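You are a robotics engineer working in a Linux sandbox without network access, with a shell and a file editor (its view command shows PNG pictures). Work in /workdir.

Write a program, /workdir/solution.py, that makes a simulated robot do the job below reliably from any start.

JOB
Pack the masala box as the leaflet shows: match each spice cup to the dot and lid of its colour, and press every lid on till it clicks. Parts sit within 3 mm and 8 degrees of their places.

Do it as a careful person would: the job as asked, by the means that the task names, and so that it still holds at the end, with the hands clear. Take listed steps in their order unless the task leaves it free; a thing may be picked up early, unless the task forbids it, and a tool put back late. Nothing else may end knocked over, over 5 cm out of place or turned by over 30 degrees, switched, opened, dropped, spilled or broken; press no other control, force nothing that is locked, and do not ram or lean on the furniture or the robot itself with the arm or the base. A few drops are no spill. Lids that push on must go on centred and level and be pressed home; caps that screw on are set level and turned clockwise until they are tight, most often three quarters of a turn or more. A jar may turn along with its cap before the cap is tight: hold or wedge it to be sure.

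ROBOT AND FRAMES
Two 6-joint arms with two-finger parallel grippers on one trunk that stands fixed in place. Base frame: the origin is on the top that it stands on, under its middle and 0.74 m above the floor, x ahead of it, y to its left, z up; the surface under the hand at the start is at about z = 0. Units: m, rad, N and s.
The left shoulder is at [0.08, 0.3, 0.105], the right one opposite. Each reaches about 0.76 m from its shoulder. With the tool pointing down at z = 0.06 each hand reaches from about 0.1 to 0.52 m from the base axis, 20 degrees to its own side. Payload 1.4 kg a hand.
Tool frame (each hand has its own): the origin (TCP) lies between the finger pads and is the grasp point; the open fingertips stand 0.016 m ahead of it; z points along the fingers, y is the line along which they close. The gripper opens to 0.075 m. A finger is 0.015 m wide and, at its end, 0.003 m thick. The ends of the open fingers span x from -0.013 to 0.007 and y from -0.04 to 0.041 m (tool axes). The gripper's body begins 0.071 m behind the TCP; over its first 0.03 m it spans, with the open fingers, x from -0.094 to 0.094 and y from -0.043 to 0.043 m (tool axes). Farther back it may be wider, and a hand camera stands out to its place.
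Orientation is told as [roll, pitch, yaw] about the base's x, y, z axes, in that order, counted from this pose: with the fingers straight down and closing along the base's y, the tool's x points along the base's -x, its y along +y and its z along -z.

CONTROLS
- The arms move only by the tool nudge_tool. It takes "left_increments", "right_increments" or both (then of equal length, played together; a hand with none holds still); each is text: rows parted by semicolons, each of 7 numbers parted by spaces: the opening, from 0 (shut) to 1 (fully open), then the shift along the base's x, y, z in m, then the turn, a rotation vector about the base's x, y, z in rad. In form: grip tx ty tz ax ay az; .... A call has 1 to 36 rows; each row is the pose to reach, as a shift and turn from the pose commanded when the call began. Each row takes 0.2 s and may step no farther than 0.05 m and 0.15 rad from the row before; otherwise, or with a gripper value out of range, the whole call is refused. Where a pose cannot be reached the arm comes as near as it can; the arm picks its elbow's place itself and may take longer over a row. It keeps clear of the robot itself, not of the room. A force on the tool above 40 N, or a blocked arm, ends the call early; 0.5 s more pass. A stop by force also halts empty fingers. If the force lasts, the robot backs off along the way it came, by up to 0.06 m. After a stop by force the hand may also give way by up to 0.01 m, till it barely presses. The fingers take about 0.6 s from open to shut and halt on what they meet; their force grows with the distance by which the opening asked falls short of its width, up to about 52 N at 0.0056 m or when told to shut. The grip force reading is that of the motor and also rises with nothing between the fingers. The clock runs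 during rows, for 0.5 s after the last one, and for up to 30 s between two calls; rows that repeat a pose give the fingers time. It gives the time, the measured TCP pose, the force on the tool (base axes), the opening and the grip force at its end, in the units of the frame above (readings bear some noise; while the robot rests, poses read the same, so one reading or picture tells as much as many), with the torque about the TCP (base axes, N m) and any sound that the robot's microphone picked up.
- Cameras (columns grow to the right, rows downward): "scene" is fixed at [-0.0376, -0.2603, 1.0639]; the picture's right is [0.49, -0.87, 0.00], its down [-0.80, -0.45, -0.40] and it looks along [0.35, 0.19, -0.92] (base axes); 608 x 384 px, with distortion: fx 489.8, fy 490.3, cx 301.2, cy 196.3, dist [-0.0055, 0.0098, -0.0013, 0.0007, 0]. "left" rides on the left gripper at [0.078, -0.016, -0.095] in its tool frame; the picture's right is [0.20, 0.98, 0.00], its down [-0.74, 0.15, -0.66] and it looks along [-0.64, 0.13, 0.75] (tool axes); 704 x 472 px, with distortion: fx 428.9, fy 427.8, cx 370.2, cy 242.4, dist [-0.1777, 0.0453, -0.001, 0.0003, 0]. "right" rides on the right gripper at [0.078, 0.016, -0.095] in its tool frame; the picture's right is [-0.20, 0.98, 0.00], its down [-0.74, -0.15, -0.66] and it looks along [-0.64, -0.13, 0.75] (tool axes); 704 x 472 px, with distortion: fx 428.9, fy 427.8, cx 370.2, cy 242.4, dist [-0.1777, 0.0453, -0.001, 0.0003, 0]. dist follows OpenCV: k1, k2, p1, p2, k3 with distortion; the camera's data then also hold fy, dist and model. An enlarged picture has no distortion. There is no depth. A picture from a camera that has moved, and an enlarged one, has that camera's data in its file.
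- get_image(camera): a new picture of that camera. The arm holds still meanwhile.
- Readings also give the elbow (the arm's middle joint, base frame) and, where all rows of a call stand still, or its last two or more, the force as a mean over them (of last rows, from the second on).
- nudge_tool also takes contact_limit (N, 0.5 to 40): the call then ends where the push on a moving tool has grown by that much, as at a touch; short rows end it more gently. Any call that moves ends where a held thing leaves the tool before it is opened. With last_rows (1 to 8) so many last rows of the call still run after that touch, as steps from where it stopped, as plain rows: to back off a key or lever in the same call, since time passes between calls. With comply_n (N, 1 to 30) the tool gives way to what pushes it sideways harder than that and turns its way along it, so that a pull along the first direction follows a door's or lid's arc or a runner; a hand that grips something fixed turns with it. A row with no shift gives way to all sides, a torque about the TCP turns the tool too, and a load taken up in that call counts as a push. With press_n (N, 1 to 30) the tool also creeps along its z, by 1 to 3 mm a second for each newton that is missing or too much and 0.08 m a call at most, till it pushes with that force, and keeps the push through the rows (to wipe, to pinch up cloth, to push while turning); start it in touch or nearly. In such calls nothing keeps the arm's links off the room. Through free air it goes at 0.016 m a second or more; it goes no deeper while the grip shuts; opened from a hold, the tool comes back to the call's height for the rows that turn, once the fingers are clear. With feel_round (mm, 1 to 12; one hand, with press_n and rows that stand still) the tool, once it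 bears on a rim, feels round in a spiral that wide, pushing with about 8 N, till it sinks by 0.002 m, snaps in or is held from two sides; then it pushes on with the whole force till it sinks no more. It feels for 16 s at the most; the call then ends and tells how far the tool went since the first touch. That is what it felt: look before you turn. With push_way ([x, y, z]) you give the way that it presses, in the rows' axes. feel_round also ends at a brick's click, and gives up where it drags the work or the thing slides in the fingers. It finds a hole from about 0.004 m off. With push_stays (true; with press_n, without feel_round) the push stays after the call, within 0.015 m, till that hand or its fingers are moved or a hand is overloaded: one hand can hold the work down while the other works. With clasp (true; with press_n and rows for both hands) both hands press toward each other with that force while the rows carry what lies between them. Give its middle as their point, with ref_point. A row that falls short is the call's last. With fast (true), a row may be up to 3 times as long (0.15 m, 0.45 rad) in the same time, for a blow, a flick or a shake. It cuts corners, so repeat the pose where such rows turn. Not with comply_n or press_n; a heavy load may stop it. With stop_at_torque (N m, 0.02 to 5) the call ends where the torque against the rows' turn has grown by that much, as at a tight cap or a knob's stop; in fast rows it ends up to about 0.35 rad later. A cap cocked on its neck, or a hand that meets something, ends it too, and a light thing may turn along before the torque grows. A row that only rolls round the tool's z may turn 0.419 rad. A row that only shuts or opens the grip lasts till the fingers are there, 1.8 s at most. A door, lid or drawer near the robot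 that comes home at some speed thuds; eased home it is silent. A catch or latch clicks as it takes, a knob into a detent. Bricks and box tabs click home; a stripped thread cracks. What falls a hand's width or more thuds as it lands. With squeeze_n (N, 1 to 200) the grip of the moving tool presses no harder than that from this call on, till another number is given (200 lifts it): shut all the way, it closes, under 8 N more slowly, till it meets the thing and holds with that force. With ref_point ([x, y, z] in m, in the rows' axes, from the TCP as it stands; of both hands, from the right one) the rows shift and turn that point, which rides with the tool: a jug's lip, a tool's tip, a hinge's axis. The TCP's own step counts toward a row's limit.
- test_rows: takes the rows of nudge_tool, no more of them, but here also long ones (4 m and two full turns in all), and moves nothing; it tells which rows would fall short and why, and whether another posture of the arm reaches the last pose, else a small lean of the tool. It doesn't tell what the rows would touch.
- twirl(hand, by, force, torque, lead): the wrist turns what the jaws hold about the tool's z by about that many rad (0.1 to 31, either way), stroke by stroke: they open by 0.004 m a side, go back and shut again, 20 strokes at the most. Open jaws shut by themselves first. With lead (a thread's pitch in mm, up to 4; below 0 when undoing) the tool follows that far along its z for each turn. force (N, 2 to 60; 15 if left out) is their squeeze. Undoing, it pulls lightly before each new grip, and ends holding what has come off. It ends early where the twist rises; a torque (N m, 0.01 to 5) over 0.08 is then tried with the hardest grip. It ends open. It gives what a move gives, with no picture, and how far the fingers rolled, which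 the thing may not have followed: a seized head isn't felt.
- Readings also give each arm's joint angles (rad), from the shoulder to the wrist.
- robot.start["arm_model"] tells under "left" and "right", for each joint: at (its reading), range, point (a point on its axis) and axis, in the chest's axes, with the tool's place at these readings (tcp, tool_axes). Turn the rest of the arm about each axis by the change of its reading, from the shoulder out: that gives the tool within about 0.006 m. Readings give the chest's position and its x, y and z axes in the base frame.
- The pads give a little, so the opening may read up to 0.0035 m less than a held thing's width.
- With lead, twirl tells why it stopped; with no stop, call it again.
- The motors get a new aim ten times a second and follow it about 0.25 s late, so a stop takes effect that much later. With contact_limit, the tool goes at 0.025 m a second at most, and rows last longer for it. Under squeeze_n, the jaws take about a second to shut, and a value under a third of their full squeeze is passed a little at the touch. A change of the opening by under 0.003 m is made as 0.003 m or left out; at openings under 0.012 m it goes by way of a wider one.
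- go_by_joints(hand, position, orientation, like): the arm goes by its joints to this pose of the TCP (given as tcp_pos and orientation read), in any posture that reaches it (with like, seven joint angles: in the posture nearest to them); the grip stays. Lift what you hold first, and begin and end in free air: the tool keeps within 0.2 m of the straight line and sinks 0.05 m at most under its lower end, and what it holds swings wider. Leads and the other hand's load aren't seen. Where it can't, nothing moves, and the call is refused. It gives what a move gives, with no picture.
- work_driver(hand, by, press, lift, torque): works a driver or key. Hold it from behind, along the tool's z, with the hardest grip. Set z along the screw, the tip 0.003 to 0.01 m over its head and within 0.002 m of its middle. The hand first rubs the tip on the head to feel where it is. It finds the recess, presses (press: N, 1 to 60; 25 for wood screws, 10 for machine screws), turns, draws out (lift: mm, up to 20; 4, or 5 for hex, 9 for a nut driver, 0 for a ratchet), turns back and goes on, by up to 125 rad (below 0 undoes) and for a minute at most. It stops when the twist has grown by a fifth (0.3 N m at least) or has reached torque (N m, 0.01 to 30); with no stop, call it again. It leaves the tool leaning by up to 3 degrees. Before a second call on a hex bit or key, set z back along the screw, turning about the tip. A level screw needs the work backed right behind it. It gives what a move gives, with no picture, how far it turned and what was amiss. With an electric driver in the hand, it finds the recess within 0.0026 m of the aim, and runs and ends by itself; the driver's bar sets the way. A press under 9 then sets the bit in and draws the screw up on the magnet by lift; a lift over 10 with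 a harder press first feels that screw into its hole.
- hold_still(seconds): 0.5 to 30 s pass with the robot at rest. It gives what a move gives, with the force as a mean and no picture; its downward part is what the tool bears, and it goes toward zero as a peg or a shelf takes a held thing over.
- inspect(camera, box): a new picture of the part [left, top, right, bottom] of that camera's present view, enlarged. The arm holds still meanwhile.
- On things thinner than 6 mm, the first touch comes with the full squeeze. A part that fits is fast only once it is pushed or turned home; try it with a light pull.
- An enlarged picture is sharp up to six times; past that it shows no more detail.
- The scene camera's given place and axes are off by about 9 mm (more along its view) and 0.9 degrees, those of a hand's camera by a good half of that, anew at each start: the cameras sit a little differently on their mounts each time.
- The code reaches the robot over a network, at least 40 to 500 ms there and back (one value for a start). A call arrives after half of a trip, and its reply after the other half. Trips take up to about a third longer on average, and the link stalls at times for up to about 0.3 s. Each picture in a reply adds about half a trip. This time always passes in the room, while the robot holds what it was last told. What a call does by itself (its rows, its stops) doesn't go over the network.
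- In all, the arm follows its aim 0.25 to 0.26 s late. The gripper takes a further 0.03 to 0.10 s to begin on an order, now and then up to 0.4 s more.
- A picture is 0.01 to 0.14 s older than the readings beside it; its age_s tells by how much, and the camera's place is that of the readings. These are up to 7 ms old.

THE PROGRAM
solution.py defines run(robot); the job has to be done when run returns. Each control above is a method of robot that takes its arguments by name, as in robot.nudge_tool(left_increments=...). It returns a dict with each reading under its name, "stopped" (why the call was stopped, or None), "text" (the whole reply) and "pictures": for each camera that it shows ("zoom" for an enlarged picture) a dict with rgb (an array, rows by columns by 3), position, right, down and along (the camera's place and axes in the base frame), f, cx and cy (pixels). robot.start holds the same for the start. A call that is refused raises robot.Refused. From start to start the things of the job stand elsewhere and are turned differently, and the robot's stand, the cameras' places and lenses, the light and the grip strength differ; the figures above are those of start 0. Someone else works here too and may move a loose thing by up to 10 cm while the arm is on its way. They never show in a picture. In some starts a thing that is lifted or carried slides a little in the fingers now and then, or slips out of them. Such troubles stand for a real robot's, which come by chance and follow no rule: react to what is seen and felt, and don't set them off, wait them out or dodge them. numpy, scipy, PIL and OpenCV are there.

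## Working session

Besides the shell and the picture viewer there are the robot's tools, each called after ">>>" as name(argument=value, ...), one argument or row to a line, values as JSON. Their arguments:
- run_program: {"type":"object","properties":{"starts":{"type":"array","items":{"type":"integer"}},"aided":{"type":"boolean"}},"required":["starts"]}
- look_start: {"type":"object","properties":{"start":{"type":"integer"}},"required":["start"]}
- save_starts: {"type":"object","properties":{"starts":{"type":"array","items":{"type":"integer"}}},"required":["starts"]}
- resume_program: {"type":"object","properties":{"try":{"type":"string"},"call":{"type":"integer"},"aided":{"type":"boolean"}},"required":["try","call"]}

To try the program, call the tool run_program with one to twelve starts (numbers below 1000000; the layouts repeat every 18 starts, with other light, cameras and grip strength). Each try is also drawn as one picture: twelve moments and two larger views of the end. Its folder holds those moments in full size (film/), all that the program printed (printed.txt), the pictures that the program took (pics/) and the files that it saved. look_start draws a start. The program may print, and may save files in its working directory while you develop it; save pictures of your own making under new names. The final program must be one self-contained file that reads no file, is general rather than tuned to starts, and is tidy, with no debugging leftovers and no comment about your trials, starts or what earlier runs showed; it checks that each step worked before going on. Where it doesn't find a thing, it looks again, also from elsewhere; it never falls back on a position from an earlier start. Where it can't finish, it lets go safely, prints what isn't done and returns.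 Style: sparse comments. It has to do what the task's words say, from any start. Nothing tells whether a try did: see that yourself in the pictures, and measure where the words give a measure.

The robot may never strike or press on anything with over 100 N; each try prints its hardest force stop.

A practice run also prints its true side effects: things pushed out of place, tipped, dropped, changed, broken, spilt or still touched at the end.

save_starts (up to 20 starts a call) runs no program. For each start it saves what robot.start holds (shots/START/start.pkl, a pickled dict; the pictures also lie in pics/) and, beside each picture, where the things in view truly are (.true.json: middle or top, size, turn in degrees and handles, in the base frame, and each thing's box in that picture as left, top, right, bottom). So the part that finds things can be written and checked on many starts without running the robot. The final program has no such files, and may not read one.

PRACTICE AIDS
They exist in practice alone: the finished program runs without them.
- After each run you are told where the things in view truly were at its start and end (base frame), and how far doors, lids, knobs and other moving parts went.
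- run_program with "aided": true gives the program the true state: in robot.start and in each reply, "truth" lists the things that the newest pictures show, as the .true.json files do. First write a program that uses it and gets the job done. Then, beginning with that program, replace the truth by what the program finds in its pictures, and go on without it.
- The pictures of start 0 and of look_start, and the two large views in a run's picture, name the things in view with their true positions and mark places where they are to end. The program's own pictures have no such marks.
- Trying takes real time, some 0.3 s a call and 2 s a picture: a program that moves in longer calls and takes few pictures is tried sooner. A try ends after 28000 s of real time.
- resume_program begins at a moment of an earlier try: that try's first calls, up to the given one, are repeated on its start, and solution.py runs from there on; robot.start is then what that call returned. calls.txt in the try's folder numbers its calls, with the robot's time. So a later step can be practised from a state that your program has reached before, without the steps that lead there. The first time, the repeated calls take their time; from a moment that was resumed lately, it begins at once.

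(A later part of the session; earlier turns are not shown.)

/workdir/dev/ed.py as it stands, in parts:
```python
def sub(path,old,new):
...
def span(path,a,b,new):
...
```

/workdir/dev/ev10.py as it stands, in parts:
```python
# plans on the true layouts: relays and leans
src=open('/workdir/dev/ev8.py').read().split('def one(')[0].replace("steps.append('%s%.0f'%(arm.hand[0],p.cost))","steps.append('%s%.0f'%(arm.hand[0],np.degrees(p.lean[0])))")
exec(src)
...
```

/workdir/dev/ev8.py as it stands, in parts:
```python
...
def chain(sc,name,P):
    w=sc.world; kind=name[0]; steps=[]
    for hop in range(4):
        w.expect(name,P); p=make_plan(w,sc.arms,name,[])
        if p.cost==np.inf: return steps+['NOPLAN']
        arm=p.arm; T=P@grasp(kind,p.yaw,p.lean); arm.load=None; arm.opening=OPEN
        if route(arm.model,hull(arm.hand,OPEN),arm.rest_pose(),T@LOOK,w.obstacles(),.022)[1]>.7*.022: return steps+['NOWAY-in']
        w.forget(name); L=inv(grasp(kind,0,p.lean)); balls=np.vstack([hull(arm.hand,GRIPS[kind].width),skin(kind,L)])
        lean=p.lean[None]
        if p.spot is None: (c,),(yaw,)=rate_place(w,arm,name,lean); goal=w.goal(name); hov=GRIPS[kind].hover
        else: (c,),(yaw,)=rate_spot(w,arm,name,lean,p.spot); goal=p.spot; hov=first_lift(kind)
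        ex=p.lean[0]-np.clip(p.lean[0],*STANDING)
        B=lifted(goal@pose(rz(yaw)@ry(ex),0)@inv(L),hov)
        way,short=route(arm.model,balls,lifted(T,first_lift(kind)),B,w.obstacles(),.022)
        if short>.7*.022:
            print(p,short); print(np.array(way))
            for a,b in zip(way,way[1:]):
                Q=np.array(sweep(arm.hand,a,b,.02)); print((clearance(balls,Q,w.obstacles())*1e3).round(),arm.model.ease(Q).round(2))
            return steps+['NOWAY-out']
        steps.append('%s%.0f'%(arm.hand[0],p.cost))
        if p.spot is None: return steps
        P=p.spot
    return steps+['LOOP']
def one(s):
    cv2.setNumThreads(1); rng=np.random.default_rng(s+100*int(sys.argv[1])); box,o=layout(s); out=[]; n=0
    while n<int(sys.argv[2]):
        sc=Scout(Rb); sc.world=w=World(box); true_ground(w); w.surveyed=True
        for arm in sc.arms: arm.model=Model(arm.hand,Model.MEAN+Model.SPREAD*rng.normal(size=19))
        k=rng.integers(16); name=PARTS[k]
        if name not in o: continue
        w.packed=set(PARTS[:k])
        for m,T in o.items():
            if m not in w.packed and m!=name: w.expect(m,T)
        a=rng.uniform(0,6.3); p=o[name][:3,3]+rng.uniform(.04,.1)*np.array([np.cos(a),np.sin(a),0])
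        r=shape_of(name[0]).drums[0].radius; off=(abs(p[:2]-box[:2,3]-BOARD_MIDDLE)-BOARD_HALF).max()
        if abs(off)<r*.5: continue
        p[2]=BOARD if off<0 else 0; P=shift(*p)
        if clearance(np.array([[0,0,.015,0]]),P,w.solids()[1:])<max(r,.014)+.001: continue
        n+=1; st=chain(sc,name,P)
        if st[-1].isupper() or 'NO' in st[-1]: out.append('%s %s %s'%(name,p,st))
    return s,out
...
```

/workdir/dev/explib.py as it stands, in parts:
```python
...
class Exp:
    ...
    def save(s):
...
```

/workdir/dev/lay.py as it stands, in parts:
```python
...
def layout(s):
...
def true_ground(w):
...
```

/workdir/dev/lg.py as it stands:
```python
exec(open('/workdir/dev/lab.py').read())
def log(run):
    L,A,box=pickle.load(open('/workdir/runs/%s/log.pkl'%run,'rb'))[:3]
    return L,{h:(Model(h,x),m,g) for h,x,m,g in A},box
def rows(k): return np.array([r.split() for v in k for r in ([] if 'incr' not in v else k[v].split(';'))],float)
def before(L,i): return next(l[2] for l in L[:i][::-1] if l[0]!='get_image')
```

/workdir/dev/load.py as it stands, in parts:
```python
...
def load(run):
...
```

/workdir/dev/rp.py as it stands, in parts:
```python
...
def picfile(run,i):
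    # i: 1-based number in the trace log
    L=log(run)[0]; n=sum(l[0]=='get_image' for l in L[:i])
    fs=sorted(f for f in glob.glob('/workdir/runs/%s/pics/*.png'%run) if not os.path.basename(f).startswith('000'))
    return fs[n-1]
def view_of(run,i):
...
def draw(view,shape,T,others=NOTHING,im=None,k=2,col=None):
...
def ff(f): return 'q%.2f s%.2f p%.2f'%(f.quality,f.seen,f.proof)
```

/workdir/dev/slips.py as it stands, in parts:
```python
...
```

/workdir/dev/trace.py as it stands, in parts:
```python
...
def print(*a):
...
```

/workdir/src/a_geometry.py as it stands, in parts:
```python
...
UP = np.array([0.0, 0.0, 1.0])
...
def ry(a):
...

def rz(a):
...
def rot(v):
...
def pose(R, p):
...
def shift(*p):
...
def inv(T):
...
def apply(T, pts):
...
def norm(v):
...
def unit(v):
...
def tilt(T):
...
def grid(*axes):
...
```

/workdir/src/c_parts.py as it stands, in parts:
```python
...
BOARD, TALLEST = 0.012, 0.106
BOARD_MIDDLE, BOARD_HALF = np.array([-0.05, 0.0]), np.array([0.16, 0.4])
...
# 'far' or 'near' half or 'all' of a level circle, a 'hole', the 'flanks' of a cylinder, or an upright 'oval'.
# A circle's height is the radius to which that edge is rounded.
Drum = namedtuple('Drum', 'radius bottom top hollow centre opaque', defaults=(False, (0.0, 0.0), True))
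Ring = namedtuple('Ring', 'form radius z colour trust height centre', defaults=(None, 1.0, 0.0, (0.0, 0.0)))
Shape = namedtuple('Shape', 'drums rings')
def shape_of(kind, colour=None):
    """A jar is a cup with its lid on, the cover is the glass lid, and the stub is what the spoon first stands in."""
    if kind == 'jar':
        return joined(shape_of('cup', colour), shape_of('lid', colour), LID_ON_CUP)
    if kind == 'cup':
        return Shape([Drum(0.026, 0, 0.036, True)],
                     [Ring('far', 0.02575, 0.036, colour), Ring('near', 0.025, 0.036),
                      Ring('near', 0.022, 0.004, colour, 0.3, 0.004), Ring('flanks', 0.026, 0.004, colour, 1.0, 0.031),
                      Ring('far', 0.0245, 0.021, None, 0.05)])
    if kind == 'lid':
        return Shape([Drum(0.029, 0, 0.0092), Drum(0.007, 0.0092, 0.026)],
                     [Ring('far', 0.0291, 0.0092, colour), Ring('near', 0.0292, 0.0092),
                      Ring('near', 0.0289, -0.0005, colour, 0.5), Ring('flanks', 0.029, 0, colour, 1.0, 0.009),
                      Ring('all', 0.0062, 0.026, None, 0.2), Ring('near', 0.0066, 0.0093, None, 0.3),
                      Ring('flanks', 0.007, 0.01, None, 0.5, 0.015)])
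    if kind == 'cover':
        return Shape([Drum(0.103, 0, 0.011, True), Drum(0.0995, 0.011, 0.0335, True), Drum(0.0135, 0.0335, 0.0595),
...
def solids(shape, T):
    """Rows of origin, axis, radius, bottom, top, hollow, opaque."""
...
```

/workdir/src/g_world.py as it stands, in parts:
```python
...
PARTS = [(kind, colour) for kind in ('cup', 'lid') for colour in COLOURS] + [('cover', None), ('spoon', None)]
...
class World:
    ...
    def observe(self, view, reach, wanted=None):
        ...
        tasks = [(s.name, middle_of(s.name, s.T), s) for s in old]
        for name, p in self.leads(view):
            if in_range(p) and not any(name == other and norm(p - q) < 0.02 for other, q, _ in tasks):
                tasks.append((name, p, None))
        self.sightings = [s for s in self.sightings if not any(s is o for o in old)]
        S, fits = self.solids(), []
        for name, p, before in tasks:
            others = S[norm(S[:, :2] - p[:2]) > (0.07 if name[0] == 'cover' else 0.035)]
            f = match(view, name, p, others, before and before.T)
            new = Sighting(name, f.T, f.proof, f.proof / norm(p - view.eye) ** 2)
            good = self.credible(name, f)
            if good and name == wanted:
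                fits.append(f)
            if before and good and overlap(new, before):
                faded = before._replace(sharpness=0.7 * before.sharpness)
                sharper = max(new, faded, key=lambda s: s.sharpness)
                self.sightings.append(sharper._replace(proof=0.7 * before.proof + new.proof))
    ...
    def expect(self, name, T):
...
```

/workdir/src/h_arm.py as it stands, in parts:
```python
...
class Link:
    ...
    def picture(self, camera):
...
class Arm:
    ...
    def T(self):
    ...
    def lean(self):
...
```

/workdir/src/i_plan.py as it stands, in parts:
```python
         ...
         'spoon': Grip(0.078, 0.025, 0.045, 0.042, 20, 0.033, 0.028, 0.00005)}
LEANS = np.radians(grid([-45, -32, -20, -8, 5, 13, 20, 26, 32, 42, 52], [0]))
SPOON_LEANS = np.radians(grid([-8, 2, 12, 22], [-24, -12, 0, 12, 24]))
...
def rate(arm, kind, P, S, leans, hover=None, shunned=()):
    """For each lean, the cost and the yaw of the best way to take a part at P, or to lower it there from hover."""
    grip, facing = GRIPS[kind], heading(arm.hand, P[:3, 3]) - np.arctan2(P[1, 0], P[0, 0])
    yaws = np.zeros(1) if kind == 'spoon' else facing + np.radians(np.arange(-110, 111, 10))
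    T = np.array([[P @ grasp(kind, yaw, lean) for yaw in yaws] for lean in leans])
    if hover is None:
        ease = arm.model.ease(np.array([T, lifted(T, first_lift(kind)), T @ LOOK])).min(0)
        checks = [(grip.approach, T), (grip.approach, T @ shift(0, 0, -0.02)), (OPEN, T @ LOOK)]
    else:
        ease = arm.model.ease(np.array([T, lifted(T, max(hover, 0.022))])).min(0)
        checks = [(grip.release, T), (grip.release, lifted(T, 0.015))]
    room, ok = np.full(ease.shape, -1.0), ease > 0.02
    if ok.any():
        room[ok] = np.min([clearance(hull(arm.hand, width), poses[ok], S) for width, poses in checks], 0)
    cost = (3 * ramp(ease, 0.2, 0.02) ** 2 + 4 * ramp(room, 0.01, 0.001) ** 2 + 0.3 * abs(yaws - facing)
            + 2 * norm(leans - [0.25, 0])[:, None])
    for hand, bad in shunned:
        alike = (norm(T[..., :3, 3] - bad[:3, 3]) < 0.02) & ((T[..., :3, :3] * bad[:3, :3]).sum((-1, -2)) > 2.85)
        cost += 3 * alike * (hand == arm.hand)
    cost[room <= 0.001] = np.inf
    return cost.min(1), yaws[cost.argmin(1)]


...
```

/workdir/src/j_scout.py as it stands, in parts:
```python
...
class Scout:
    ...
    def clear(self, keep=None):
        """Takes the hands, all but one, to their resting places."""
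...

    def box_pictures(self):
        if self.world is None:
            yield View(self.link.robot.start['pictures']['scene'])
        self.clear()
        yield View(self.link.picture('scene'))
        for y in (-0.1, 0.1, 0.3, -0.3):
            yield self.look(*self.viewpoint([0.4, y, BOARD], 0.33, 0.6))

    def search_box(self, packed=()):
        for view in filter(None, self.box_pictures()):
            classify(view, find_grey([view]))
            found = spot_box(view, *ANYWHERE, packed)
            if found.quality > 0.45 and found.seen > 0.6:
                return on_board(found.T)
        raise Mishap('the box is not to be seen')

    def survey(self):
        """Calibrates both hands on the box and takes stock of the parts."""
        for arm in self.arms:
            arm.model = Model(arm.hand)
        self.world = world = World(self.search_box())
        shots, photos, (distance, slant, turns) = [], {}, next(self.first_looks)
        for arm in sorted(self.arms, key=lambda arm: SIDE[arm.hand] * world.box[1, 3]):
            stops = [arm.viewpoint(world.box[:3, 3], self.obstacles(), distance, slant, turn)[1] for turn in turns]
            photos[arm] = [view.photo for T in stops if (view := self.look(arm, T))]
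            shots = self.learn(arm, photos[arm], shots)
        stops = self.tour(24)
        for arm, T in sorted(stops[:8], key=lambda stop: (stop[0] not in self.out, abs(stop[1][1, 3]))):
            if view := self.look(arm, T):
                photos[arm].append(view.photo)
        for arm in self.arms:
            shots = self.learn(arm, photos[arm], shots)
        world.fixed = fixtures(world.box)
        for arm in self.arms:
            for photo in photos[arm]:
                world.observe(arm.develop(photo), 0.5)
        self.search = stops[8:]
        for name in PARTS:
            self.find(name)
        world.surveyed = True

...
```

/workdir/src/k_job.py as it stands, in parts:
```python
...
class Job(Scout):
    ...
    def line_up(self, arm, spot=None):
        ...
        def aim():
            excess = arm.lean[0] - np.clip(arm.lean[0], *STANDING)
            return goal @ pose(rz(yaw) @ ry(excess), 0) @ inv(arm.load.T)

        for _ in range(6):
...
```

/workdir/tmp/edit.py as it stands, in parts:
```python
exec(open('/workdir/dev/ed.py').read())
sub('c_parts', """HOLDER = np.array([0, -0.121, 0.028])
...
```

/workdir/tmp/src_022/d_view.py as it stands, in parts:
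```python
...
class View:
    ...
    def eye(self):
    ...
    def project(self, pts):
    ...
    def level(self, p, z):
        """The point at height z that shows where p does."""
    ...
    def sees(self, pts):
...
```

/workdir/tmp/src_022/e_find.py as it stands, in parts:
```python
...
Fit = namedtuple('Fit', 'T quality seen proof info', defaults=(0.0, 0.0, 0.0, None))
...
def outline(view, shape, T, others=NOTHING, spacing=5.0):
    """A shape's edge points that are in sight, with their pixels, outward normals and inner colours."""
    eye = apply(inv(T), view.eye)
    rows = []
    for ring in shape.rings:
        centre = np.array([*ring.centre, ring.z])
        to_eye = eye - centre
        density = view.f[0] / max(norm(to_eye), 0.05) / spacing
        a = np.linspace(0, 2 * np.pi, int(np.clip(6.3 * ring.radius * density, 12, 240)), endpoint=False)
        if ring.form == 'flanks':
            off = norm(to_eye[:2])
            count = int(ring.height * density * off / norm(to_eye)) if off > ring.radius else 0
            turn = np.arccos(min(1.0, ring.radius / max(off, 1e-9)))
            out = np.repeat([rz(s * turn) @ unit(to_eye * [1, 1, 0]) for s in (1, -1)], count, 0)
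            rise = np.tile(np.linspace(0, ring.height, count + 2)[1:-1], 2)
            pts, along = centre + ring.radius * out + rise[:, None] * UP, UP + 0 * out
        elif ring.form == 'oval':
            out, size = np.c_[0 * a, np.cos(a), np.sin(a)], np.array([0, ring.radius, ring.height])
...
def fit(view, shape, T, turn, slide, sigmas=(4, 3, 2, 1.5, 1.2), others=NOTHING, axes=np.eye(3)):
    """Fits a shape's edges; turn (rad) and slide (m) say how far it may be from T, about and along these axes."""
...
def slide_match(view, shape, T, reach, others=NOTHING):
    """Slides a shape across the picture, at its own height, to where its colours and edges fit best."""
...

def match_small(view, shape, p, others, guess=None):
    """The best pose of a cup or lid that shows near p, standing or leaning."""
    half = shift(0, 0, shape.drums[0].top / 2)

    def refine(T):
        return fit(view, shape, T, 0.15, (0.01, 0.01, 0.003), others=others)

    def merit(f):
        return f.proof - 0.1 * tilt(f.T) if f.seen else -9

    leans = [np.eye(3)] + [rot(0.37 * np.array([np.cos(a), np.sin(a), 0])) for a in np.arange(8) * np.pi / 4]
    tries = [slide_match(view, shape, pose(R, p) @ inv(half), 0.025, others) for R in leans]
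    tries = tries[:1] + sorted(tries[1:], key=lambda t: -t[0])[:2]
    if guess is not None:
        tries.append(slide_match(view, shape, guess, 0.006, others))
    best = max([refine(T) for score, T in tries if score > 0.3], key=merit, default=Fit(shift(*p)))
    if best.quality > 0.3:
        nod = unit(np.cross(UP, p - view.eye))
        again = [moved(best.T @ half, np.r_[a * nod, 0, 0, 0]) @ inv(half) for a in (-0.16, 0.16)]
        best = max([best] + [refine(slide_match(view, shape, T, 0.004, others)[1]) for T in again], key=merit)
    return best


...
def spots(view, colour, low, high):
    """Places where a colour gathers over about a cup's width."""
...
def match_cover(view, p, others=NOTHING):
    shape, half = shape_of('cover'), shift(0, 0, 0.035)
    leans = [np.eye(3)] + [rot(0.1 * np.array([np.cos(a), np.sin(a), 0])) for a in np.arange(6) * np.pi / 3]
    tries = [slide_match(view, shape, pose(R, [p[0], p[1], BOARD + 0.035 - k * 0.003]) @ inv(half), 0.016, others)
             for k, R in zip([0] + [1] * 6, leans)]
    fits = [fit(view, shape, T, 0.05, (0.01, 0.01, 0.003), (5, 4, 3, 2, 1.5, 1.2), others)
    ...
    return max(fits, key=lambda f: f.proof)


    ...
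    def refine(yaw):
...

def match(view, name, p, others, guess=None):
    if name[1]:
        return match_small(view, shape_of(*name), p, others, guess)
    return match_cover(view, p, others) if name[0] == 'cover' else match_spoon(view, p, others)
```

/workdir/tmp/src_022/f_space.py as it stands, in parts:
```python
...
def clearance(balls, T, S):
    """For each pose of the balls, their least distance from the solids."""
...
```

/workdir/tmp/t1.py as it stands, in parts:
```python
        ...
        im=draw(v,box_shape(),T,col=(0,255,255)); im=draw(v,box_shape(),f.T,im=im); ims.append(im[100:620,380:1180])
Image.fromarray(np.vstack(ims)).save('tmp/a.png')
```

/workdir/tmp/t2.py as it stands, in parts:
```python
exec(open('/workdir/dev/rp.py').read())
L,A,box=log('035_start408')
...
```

```bash
cd /workdir; python - <<'EOF'
exec(open('dev/ed.py').read())
span('j_scout','    def box_pictures(self):','        for y in (-0.1, 0.1, 0.3, -0.3):','''    def box_pictures(self, afar):
        if afar and self.world is None:
            yield View(self.link.robot.start['pictures']['scene'])
        if afar:
            self.clear()
            yield View(self.link.picture('scene'))
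''')
sub('j_scout','''    def search_box(self, packed=()):
        for view in filter(None, self.box_pictures()):''','''    def search_box(self, packed=(), afar=True):
        """Only a camera that looks into the box from high enough can tell it from loose parts."""
        for view in filter(None, self.box_pictures(afar)):''')
sub('j_scout','''            if found.quality > 0.45 and found.seen > 0.6:''','''            if found.quality > 0.45 and found.seen > 0.6 and unit(view.eye - found.T[:3, 3])[2] > 0.45:''')
sub('j_scout','''        """Calibrates both hands on the box and takes stock of the parts."""''','''        """Calibrates both hands on the box and takes stock of the parts. A second attempt leaves the scene camera out."""''')
sub('j_scout','''        self.world = world = World(self.search_box())
''','''        first, self.world = self.world is None, None
        self.world = world = World(self.search_box(afar=first))
''')
EOF
sed -n '/def box_pictures/,/stops = self.tour(24)/p' src/j_scout.py; cat dev/ed.py; grep -n "green" runs/036_start413/trace.txt | cut -c1-160 | head -20; python dev/slips.py '03[56]'
```

```text
    def box_pictures(self, afar):
        if afar and self.world is None:
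            yield View(self.link.robot.start['pictures']['scene'])
        if afar:
            self.clear()
            yield View(self.link.picture('scene'))
        for y in (-0.1, 0.1, 0.3, -0.3):
            yield self.look(*self.viewpoint([0.4, y, BOARD], 0.33, 0.6))

    def search_box(self, packed=(), afar=True):
        """Only a camera that looks into the box from high enough can tell it from loose parts."""
        for view in filter(None, self.box_pictures(afar)):
            classify(view, find_grey([view]))
            found = spot_box(view, *ANYWHERE, packed)
            if found.quality > 0.45 and found.seen > 0.6 and unit(view.eye - found.T[:3, 3])[2] > 0.45:
                return on_board(found.T)
        raise Mishap('the box is not to be seen')

    def survey(self):
        """Calibrates both hands on the box and takes stock of the parts. A second attempt leaves the scene camera out."""
        for arm in self.arms:
            arm.model = Model(arm.hand)
        first, self.world = self.world is None, None
        self.world = world = World(self.search_box(afar=first))
        shots, photos, (distance, slant, turns) = [], {}, next(self.first_looks)
        for arm in sorted(self.arms, key=lambda arm: SIDE[arm.hand] * world.box[1, 3]):
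            stops = [arm.viewpoint(world.box[:3, 3], self.obstacles(), distance, slant, turn)[1] for turn in turns]
            photos[arm] = [view.photo for T in stops if (view := self.look(arm, T))]
            shots = self.learn(arm, photos[arm], shots)
        stops = self.tour(24)
def sub(path,old,new):
    s=open('/workdir/src/'+path.removesuffix('.py')+'.py').read(); assert s.count(old)==1,(path,s.count(old),old); open('/workdir/src/'+path.removesuffix('.py')+'.py','w').write(s.replace(old,new))
def span(path,a,b,new):
    s=open('/workdir/src/'+path.removesuffix('.py')+'.py').read(); i=s.index(a); j=len(s) if b is None else s.index(b,i); open('/workdir/src/'+path.removesuffix('.py')+'.py','w').write(s[:i]+new+s[j:])
34: 139.5 PLAN ('cup', 'green') [485.1 205.9  10. ] t0 2.8 left [ 13.   0. -12.] [128.2 -77.6   0. ]
35: 142.7 #75 observe ('cup', 'green') ('q0.64 s1.00 p0.61', [486.8, 204.2, 11.4], 0)
43: 165.9 PLAN ('cup', 'green') [128.2 -77.6   0. ] t0 0.7 right [20.  0. 73.] None
44: 177.3 #96 observe ('cup', 'green') ('q0.69 s0.83 p0.62', [128.4, -80.8, -0.6], 1)
49: 185.7 #102 MISHAP ('cup', 'green') it slipped out of the fingers
51: 193.5 #107 observe ('cup', 'green') None
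52: 197.4 #109 observe ('cup', 'green') None
53: 203.3 #111 observe ('cup', 'green') ('q0.50 s0.82 p0.15', [336.2, -245.5, 11.8], 0)
54: 203.3 PLAN ('cup', 'green') [ 336.2 -245.5   11.8] t0 0.7 right [20.  0. 11.] None
55: 207.9 #113 observe ('cup', 'green') None
56: 207.9 #113 MISHAP ('cup', 'green') it is not where it was
58: 216.5 #118 observe ('cup', 'green') None
59: 222.7 #120 observe ('cup', 'green') None
60: 232.6 #123 observe ('cup', 'green') None
61: 242.7 #126 observe ('cup', 'green') None
62: 252.4 #129 observe ('cup', 'green') None
63: 259.1 #131 observe ('cup', 'green') None
64: 265.2 #134 observe ('cup', 'green') None
65: 269.7 #136 observe ('cup', 'green') None
66: 274.4 #138 observe ('cup', 'green') None
035_start406  ('lid', 'orange') i grasp [333. -33.  42.] slip [332. -34.  58.] dt 1.2 None ->  [328.3 -16.3  12.1] t0 1.4 righ []
035_start407  ('cup', 'black') it grasp [520. 191.  42.] slip [519. 153. 113.] dt 4.4 stopped in row 5 ->  [525.7 185.7  11.2] t2 3.4 left []
036_start413  ('cup', 'green') it grasp [131. -64.  41.] slip [132. -64. 123.] dt 3.0 stopped in row 4 ->  [ 336.2 -245.5   11.8] t0 0.7 r []
036_start418  ('cup', 'black') it grasp [527. 260.  44.] slip [526. 246. 107.] dt 3.6 stopped in row 4 ->  [520.7 260.4  11.1] t0 0.8 left []
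```

View /workdir/runs/036_start413/film.png

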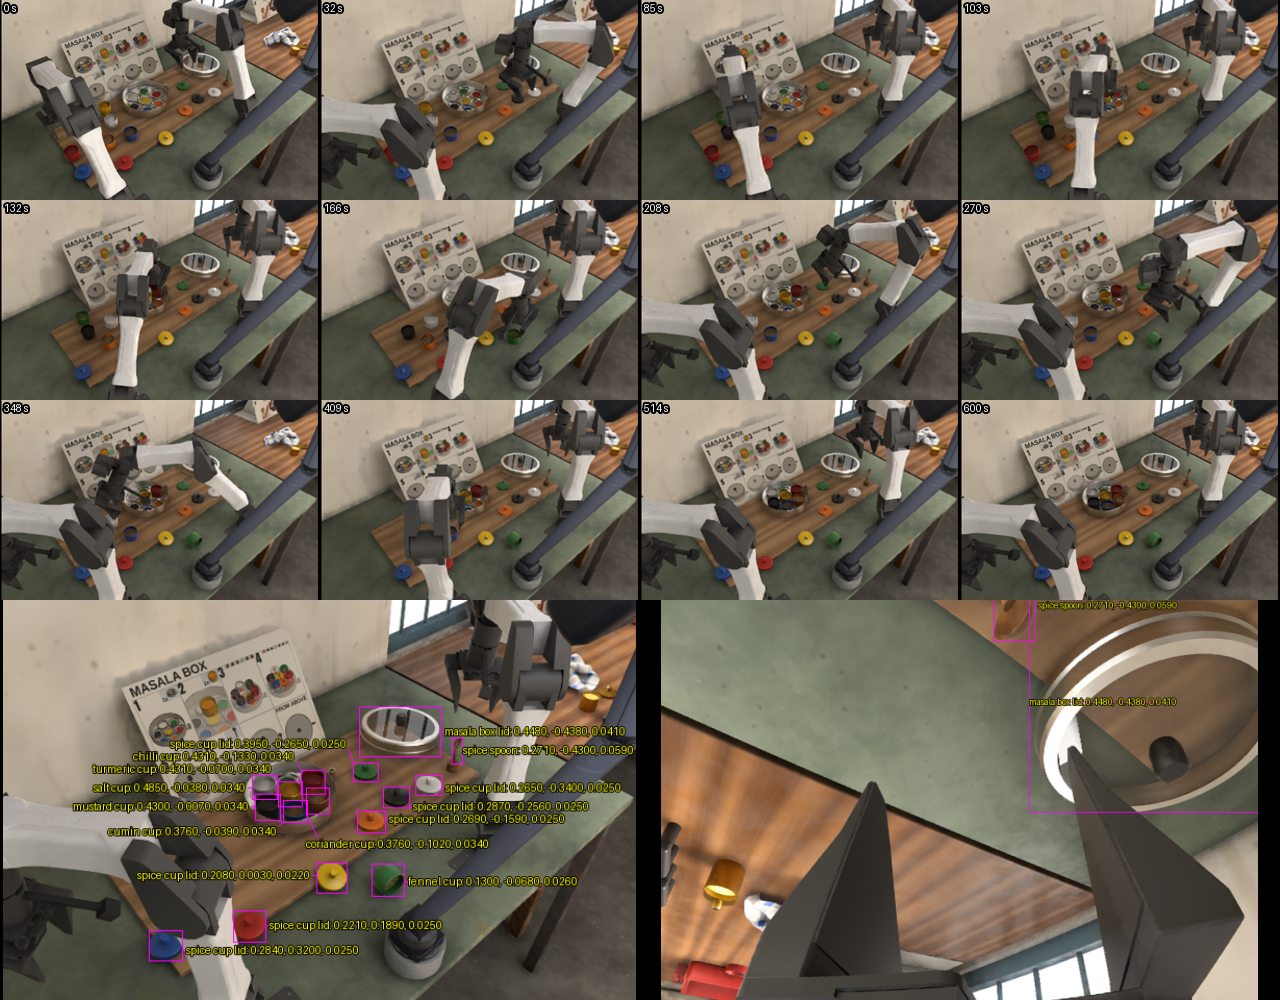

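```bash
cd /workdir; cat > tmp/t4.py <<'EOF'
exec(open('/workdir/dev/rp.py').read())
run='036_start413'; L,A,box=log(run); p=np.array([.130,-.068,.026]); ims=[]
for i,l in enumerate(L,1):
    if l[0]=='get_image' and l[1]!='scene' and i>102:
        arm,v,_=view_of(run,i)
        if v.sees(p[None])[0] and norm(p-v.eye)<.5:
            x,y=v.project(p); r=int(.06*v.f[0]/norm(p-v.eye))
            im=cv2.resize(cv2.getRectSubPix(v.rgb,(2*r,2*r),(x,y)),(260,260),interpolation=cv2.INTER_CUBIC); cv2.putText(im,'%d d%.2f'%(i,norm(p-v.eye)),(4,16),0,.55,(255,255,0),2); ims.append(im)
while len(ims)%6: ims.append(0*ims[0])
Image.fromarray(np.vstack([np.hstack(ims[i:i+6]) for i in range(0,len(ims),6)])).save('tmp/a.png')
EOF
python tmp/t4.py; cat src/f_space.py
```

```text
# ---------------------------------------------------------------- room to move

TALL = 0.15


def hull(hand, width):
    """Balls (x, y, z, radius) that fill the hand."""
    balls = [[0.083, -0.016 * SIDE[hand], -0.11, 0.02], [0.045, 0, -0.11, 0.02], [-0.044, 0, -0.17, 0.045]]
    balls += [[x, y, -0.094, 0.023] for x in (-0.075, -0.035, 0.005) for y in (-0.023, 0.023)]
    for z in (0.0147, 0.011, 0.007, 0.002, -0.004, -0.012, -0.022, -0.034, -0.048, -0.06):
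        back, thick = (np.interp(-z, -FINGER[:, 0], FINGER[:, k]) for k in (1, 2))
        balls += [[x, s * (width + thick) / 2, z, thick / 2] for s in (1, -1)
                  for x in np.linspace(back + thick / 2, FINGER_FRONT - thick / 2, 5)]
    return np.array(balls)


def skin(kind, T):
    """Points (as balls) on the rim and underside of a part."""
    a = np.linspace(0, 2 * np.pi, 30, endpoint=False)
    out = np.c_[np.cos(a), np.sin(a), 0 * a]
    body = shape_of(kind).drums[0]
    pts = [k * body.radius * out for k in (0.3, 0.55, 0.8, 1)] + [body.radius * out + body.top * UP]
    return np.pad(apply(T, np.vstack(pts)), ((0, 0), (0, 1)))


def slab(top):
    return np.array([[0, 0, 0, 0, 0, 1, 2.0, -1, top, 0, 1]])


def fixtures(box):
    """The table, the robot's own feet and pole, and the leaflet that leans behind the box."""
    posts = [[x, y, 0, 0, 0, 1, r, 0, top, 0, 1] for x, y, r, top in
             [(0.06, 0.3, 0.06, 0.165), (0.06, -0.3, 0.06, 0.165), (0, 0, 0.035, 1.0), (0, 0, 0.07, 0.03)]]
    leaflet = [box[0, 3] + 0.183, box[1, 3], 0.135, *unit([1, 0, -0.52]), 0.24, 0, 0.02, 0, 1]
    return np.vstack([slab(0.005), posts, leaflet])


def clearance(balls, T, S):
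    """For each pose of the balls, their least distance from the solids."""
    centre = T[..., :3, 3].reshape(-1, 3)
    S = np.vstack([slab(-0.5), S[norm(S[:, None, :2] - centre[:, :2]).min(1) - S[:, 6] < 0.2]])
    pts = balls[:, :3] @ T[..., :3, :3].swapaxes(-1, -2) + T[..., None, :3, 3]
    z = pts @ S[:, 3:6].T - (S[:, :3] * S[:, 3:6]).sum(1)
    square = (pts ** 2).sum(-1)[..., None] - 2 * pts @ S[:, :3].T + (S[:, :3] ** 2).sum(1)
    side = np.sqrt(np.maximum(square - z * z, 0)) - S[:, 6]
    side = np.where((S[:, 9] > 0) & (S[:, 6] > 0.05), abs(side + 0.001) - 0.001, side)
    end = np.maximum(S[:, 7] - z, z - S[:, 8])
    gap = np.where((side > 0) & (end > 0), np.hypot(side, end), np.maximum(side, end))
    return (gap.min(-1) - balls[:, 3]).min(-1)


def to_polar(hand, T):
    """The wrist's reach and bearing, the tool's height, and its yaw (from that bearing), pitch and roll."""
    R = T[:3, :3] @ DOWN
    w = T[:3, 3] - R @ HAND - [0.06, 0.3 * SIDE[hand], 0]
    bearing = np.arctan2(w[1], w[0])
    return np.r_[norm(w[:2]), bearing, T[2, 3], Rotation.from_matrix(rz(-bearing) @ R).as_euler('ZYX')]


def from_polar(hand, c):
    R = rz(c[1] + c[3]) @ ry(c[4]) @ rx(c[5])
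    xy = rz(c[1])[:2, 0] * c[0] + (R @ HAND)[:2] + [0.06, 0.3 * SIDE[hand]]
    return pose(R @ DOWN, [*xy, c[2]])


def sweep(hand, a, b, step):
    """Poses from polar a (left out) to polar b, no more than step apart."""
    probe = [from_polar(hand, c) for c in np.linspace(a, b, 7)]
    moves = np.array([between(A, B) for A, B in zip(probe, probe[1:])])
    count = int(np.ceil(6 * max(norm(moves[:, 3:]).max() / step, norm(moves[:, :3]).max() / 0.11, 0.01)))
    return [from_polar(hand, c) for c in np.linspace(a, b, count + 1)[1:]]


def line(A, B, step, turn=0.11):
    x = between(A, B)
    count = int(np.ceil(max(norm(x[3:]) / step, norm(x[:3]) / turn, 0.01)))
    return [moved(A, x * k / count) for k in range(1, count + 1)]


def slimmed(S, balls, ends, margin):
    """The solids, with each tall post made just thin enough for the ends of a way to keep the margin from it."""
    S = S.copy()
    for k in np.flatnonzero(S[:, 8] > TALL):
        S[k, 6] -= max(margin + 0.002 - clearance(balls, ends, S[k:k + 1]).min(), 0)
    return S


def route(model, balls, A, B, S, margin):
    """Polar corners of the lowest way up from A, across and down to B, and by how much it falls short of the margin."""
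    hand, a, b = model.hand, to_polar(model.hand, A), to_polar(model.hand, B)

    def raised(c, level, ease, nods=(0,)):
        tries = [[c[0] + out, c[1], max(level, c[2]), c[3], c[4] - nod, c[5]]
                 for nod in nods for out in sorted(np.arange(-28, 13) * 0.005, key=abs)]
        T = np.array([from_polar(hand, t) for t in tries])
        free = clearance(balls, T, crowd[crowd[:, 8] > TALL]) > margin
        return np.array(tries[np.argmax(2 * (model.ease(T) > ease) + free)])

    def shortfall(way, solid, need):
        T = [T for start, end in zip(way, way[1:]) for T in sweep(hand, start, end, 0.012)]
        gap = clearance(balls, np.array([from_polar(hand, way[0])] + T), solid).min()
        return max(need - gap, 0.0) + (model.ease(np.array(T)).min() < 0)

    ends = np.array([A, B])
    need, ease = np.minimum(clearance(balls, ends, S) - 0.002, 0.01), np.minimum(model.ease(ends) - 0.001, 0.04)
    best = (None, np.inf)
    for posts, bends in product((S, slimmed(S, balls, ends, margin)), (0, 3)):
        crowd = np.vstack([posts, slab(BOARD + 0.04)])
        for level in np.arange(min(a[2], b[2]), 0.24, 0.008):
            up, over = raised(a, level, ease[0]), raised(b, level, ease[1])
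            via = [raised(c, level, 0.1, (0, 0.15, 0.3, 0.45)) for c in np.linspace(up, over, bends + 2)[1:-1]]
            way = [a, up, *via, over, b]
            short = shortfall(way[:2], S, need[0]) + shortfall(way[1:-1], crowd, margin) + shortfall(way[-2:], S, need[1])
            if short == 0:
                return way, short
            if short < best[1] - 0.001:
                best = (way, short)
    return best
```

View /workdir/tmp/a.png

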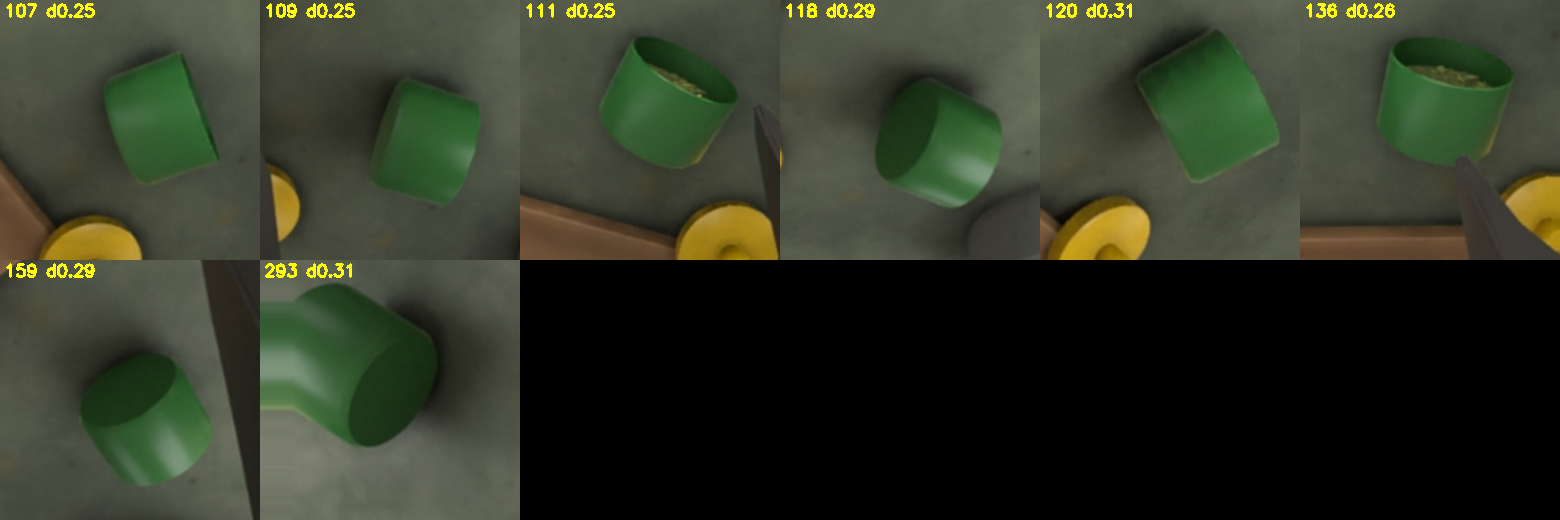

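```bash
cd /workdir; rm -rf tmp/src_036; cp -r src tmp/src_036; python - <<'EOF'
exec(open('dev/ed.py').read())
sub('c_parts','''# A circle's height is the radius to which that edge is rounded.
''','''# A circle's height is the radius to which that edge is rounded; its side is 1 or -1 if it shows only from above or below.
''')
sub('c_parts',"'form radius z colour trust height centre', defaults=(None, 1.0, 0.0, (0.0, 0.0)))","'form radius z colour trust height centre side', defaults=(None, 1.0, 0.0, (0.0, 0.0), 0))")
sub('c_parts','''                     [Ring('far', 0.02575, 0.036, colour), Ring('near', 0.025, 0.036),
                      Ring('near', 0.022, 0.004, colour, 0.3, 0.004), Ring('flanks', 0.026, 0.004, colour, 1.0, 0.031),
                      Ring('far', 0.0245, 0.021, None, 0.05)])''','''                     [Ring('far', 0.02575, 0.036, colour, side=1), Ring('near', 0.025, 0.036, side=1),
                      Ring('near', 0.022, 0.004, colour, 0.3, 0.004, side=1), Ring('far', 0.0245, 0.021, None, 0.05, side=1),
                      Ring('flanks', 0.026, 0.004, colour, 1.0, 0.031), Ring('near', 0.026, 0.036, colour, side=-1),
                      Ring('far', 0.024, 0, colour, side=-1), Ring('near', 0.024, 0, side=-1)])''')
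sub('e_find','''        to_eye = eye - centre
''','''        to_eye = eye - centre
        if ring.side * to_eye[2] < 0:
            continue
''')
EOF
cat > tmp/t5.py <<'EOF'
exec(open('/workdir/dev/rp.py').read())
run='036_start413'; L,A,box=log(run); p=np.array([.130,-.068,.026]); ims=[]
shape=shape_of('cup','green'); half=shift(0,0,.018)
for i in (107,109,111,118,120,136,159):
    arm,v,_=view_of(run,i)
    ld=[v.level(q,.03) for q in spots(v,'green',p[:2]-.06,p[:2]+.06)]
    q=ld[0] if ld else p; res=[]
    for a in np.arange(16)*np.pi/8:
        sc,T=slide_match(v,shape,pose(rot(np.pi/2*np.array([np.cos(a),np.sin(a),0])),q)@inv(half),.025)
        f=fit(v,shape,T,.15,(.01,.01,.003)); res.append((f,sc,np.degrees(np.arctan2(f.T[1,2],f.T[0,2]))))
    ok=[r for r in res if abs((r[2]+135+180)%360-180)<70]; bad=[r for r in res if abs((r[2]+135+180)%360-180)>=70]
    g,b=(max(x,key=lambda r:r[0].proof) for x in (ok,bad))
    print(i,len(ld),'right',ff(g[0]),'sc %.2f dir %.0f tilt %.0f'%(g[1],g[2],np.degrees(tilt(g[0].T))),apply(g[0].T,.018*UP)*1e3,'| flipped',ff(b[0]),'sc %.2f dir %.0f tilt %.0f'%(b[1],b[2],np.degrees(tilt(b[0].T))))
    x,y=v.project(p)*4; r=int(4*.05*v.f[0]/norm(p-v.eye))
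    ims.append(np.vstack([cv2.resize(cv2.getRectSubPix(draw(v,shape,f[0].T,k=4),(2*r,2*r),(x,y)),(230,230),interpolation=cv2.INTER_AREA) for f in (g,b)]))
Image.fromarray(np.hstack(ims)).save('tmp/a.png')
EOF
python tmp/t5.py
```

```text
107 1 right q0.54 s1.00 p0.47 sc 0.89 dir 174 tilt 90 [114.36 -66.58  27.77] | flipped q0.57 s1.00 p0.51 sc 0.83 dir -6 tilt 90
109 1 right q0.59 s1.00 p0.55 sc 0.91 dir 174 tilt 90 [114.07 -65.15  25.52] | flipped q0.47 s1.00 p0.30 sc 0.56 dir -6 tilt 91
111 1 right q0.65 s1.00 p0.71 sc 0.65 dir 174 tilt 90 [113.58 -66.33  28.19] | flipped q0.50 s1.00 p0.37 sc 0.97 dir -4 tilt 91
118 1 right q0.64 s1.00 p0.60 sc 0.93 dir 174 tilt 90 [114.08 -64.78  25.65] | flipped q0.51 s1.00 p0.36 sc 0.88 dir -5 tilt 93
120 1 right q0.61 s1.00 p0.28 sc 0.95 dir 173 tilt 92 [115.18 -70.25  27.88] | flipped q0.53 s1.00 p0.33 sc 1.03 dir -2 tilt 94
136 1 right q0.66 s0.96 p0.67 sc 0.65 dir 174 tilt 90 [114.25 -64.86  27.68] | flipped q0.45 s0.95 p0.26 sc 0.94 dir -5 tilt 91
159 1 right q0.66 s1.00 p0.64 sc 0.93 dir 174 tilt 90 [113.73 -65.51  26.38] | flipped q0.58 s1.00 p0.44 sc 0.86 dir -5 tilt 93
```

```bash
cd /workdir; python - <<'EOF'
exec(open('dev/ed.py').read())
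sub('e_find','''def match_small(view, shape, p, others, guess=None):
    """The best pose of a cup or lid that shows near p, standing or leaning."""''','''def leans_all_round(angle, count):
    return [rot(angle * np.array([np.cos(a), np.sin(a), 0])) for a in np.arange(count) * 2 * np.pi / count]


def match_small(view, shape, p, others, guess=None, may_lie=False):
    """The best pose of a cup or lid that shows near p. Which way round a cup lies is told only by a view of one end."""''')
sub('e_find','''    leans = [np.eye(3)] + [rot(0.37 * np.array([np.cos(a), np.sin(a), 0])) for a in np.arange(8) * np.pi / 4]
    tries = [slide_match(view, shape, pose(R, p) @ inv(half), 0.025, others) for R in leans]
    tries = tries[:1] + sorted(tries[1:], key=lambda t: -t[0])[:2]
    if guess is not None:
        tries.append(slide_match(view, shape, guess, 0.006, others))
    best = max([refine(T) for score, T in tries if score > 0.3], key=merit, default=Fit(shift(*p)))
''','''    def slid(leans):
        return [slide_match(view, shape, pose(R, p) @ inv(half), 0.025, others) for R in leans]

    tries = slid([np.eye(3)]) + sorted(slid(leans_all_round(0.37, 8)), key=lambda t: -t[0])[:2]
    if guess is not None:
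        tries.append(slide_match(view, shape, guess, 0.006, others))
    fits = [refine(T) for score, T in tries if score > 0.3]
    if may_lie:
        lying = [refine(T) for score, T in slid(leans_all_round(np.pi / 2, 16)) if score > 0.6]
        fits += [f for f in lying if abs(f.T[:3, 2] @ unit(view.eye - p)) > 0.25]
    best = max(fits, key=merit, default=Fit(shift(*p)))
''')
sub('e_find','''    leans = [np.eye(3)] + [rot(0.1 * np.array([np.cos(a), np.sin(a), 0])) for a in np.arange(6) * np.pi / 3]
''','''    leans = [np.eye(3)] + leans_all_round(0.1, 6)
''')
sub('e_find','''def match(view, name, p, others, guess=None):
    if name[1]:
        return match_small(view, shape_of(*name), p, others, guess)''','''def match(view, name, p, others, guess=None, handled=False):
    if name[1]:
        return match_small(view, shape_of(*name), p, others, guess, handled and name[0] == 'cup')''')
sub('g_world','''f = match(view, name, p, others, before and before.T)''','''f = match(view, name, p, others, before and before.T, name in self.handled)''')
sub('i_plan','grid([-45, -32, -20, -8, 5, 13, 20, 26, 32, 42, 52], [0])','grid([-72, -58, -45, -32, -20, -8, 5, 13, 20, 26, 32, 42, 52, 64, 78], [0])')
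sub('i_plan','''    yaws = np.zeros(1) if kind == 'spoon' else facing + np.radians(np.arange(-110, 111, 10))
''','''    span = 110 if tilt(P) < 0.7 else 180
    yaws = np.zeros(1) if kind == 'spoon' else facing + np.radians(np.arange(-span, span + 1, 10))
''')
sub('k_job','''            return goal @ pose(rz(yaw) @ ry(excess), 0) @ inv(arm.load.T)
''','''            rise = shape_of(*name).drums[0].radius * abs(np.sin(excess))
            return goal @ pose(rz(yaw) @ ry(excess), rise * UP) @ inv(arm.load.T)
''')
EOF
cat > dev/ev13.py <<'EOF'
# toppled cups: is there a chain of plans and routes?
src=open('/workdir/dev/ev8.py').read().split('def one(')[0].replace("steps.append('%s%.0f'%(arm.hand[0],p.cost))","steps.append('%s%.0f'%(arm.hand[0],np.degrees(p.lean[0])))")
src=src.replace("ry(ex),0)","ry(ex),.026*abs(np.sin(ex))*UP)").replace("print(p,short); print(np.array(way))","pass").replace("; print((clearance","; ((clearance")
exec(src)
def one(s):
    cv2.setNumThreads(1); rng=np.random.default_rng(s); box,o=layout(s); out=[]
    while len(out)<int(sys.argv[1]):
        sc=Scout(Rb); sc.world=w=World(box); true_ground(w); w.surveyed=True
        k=rng.integers(7); name=PARTS[k]
        if name not in o: continue
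        w.packed=set(PARTS[:k])
        for m,T in o.items():
            if m not in w.packed and m!=name: w.expect(m,T)
        a=rng.uniform(0,6.3); p=o[name][:3,3]+rng.uniform(0,.05)*np.array([np.cos(a),np.sin(a),0])
        off=(abs(p[:2]-box[:2,3]-BOARD_MIDDLE)-BOARD_HALF).max()
        if abs(off)<.012: continue
        p[2]=(BOARD if off<0 else 0)+.026; a=rng.uniform(0,6.3); P=pose(rot(np.pi/2*np.array([np.cos(a),np.sin(a),0])),p)@shift(0,0,-.018)
        if clearance(np.array([[0,0,.018,0]]),P,w.solids()[1:])<.032: continue
        out.append('>'.join(chain(sc,name,P)))
    return s,out
R=[]
for s,out in Pool(2).imap(one,range(18)): print('%2d'%s,*out,flush=True); R+=out
print(sum('NO' not in r and 'LOOP' not in r for r in R),len(R))
EOF
time python dev/ev13.py 5
```

```text
 0 l64>l13 l-58>l20 NOPLAN r-58>r20 l78>r13
 1 r-45>r13 l78>r13 l78>r20 r78>r13 l78>r13
 2 NOPLAN l78>r13 l64>r13 l-45>l13 l-72>l13
 3 l64>r13 l64>r13 l78>r13 l78>l13 l78>l13
 4 l78>l13 r-72>r20 l-58>r20 l64>l20 l64>r20
 5 l64>r13 r-58>r20 l64>r13 l64>r13 l78>r13
 6 l78>r13 r78>r13 r-58>r13 r-45>r13 l78>r13
 7 r78>r13 l78>r13 l78>r13 r-45>r13 r78>r13
 8 NOPLAN l78>l13 l78>l20 NOPLAN l52>l13
 9 l-58>r20 r-58>r13 l64>r13 r-45>l13 NOPLAN
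10 r64>r13 r64>r13 l-45>r20 NOPLAN r-32>r13
11 r78>r13 r78>r13 l-45>r13 r78>r13 l-58>r20
12 NOPLAN l52>r13 l64>r13 r-45>r13 NOPLAN
13 l64>r13 l-45>r13 l64>r13 l-45>r13 r78>r20
14 l-45>r13 l-32>l13 r-45>r13 l-32>l13 l78>r20
15 l78>r13 l64>r13 l64>r13 l-32>r13 NOWAY-out
16 l78>r20 r-45>r20 r78>l13 l-32>r13 l-32>l13
17 l-72>l13 l78>l13 NOPLAN l64>l20 l-32>l20
80 90
real	0m53.244s
user	1m38.900s
sys	0m4.542s
```

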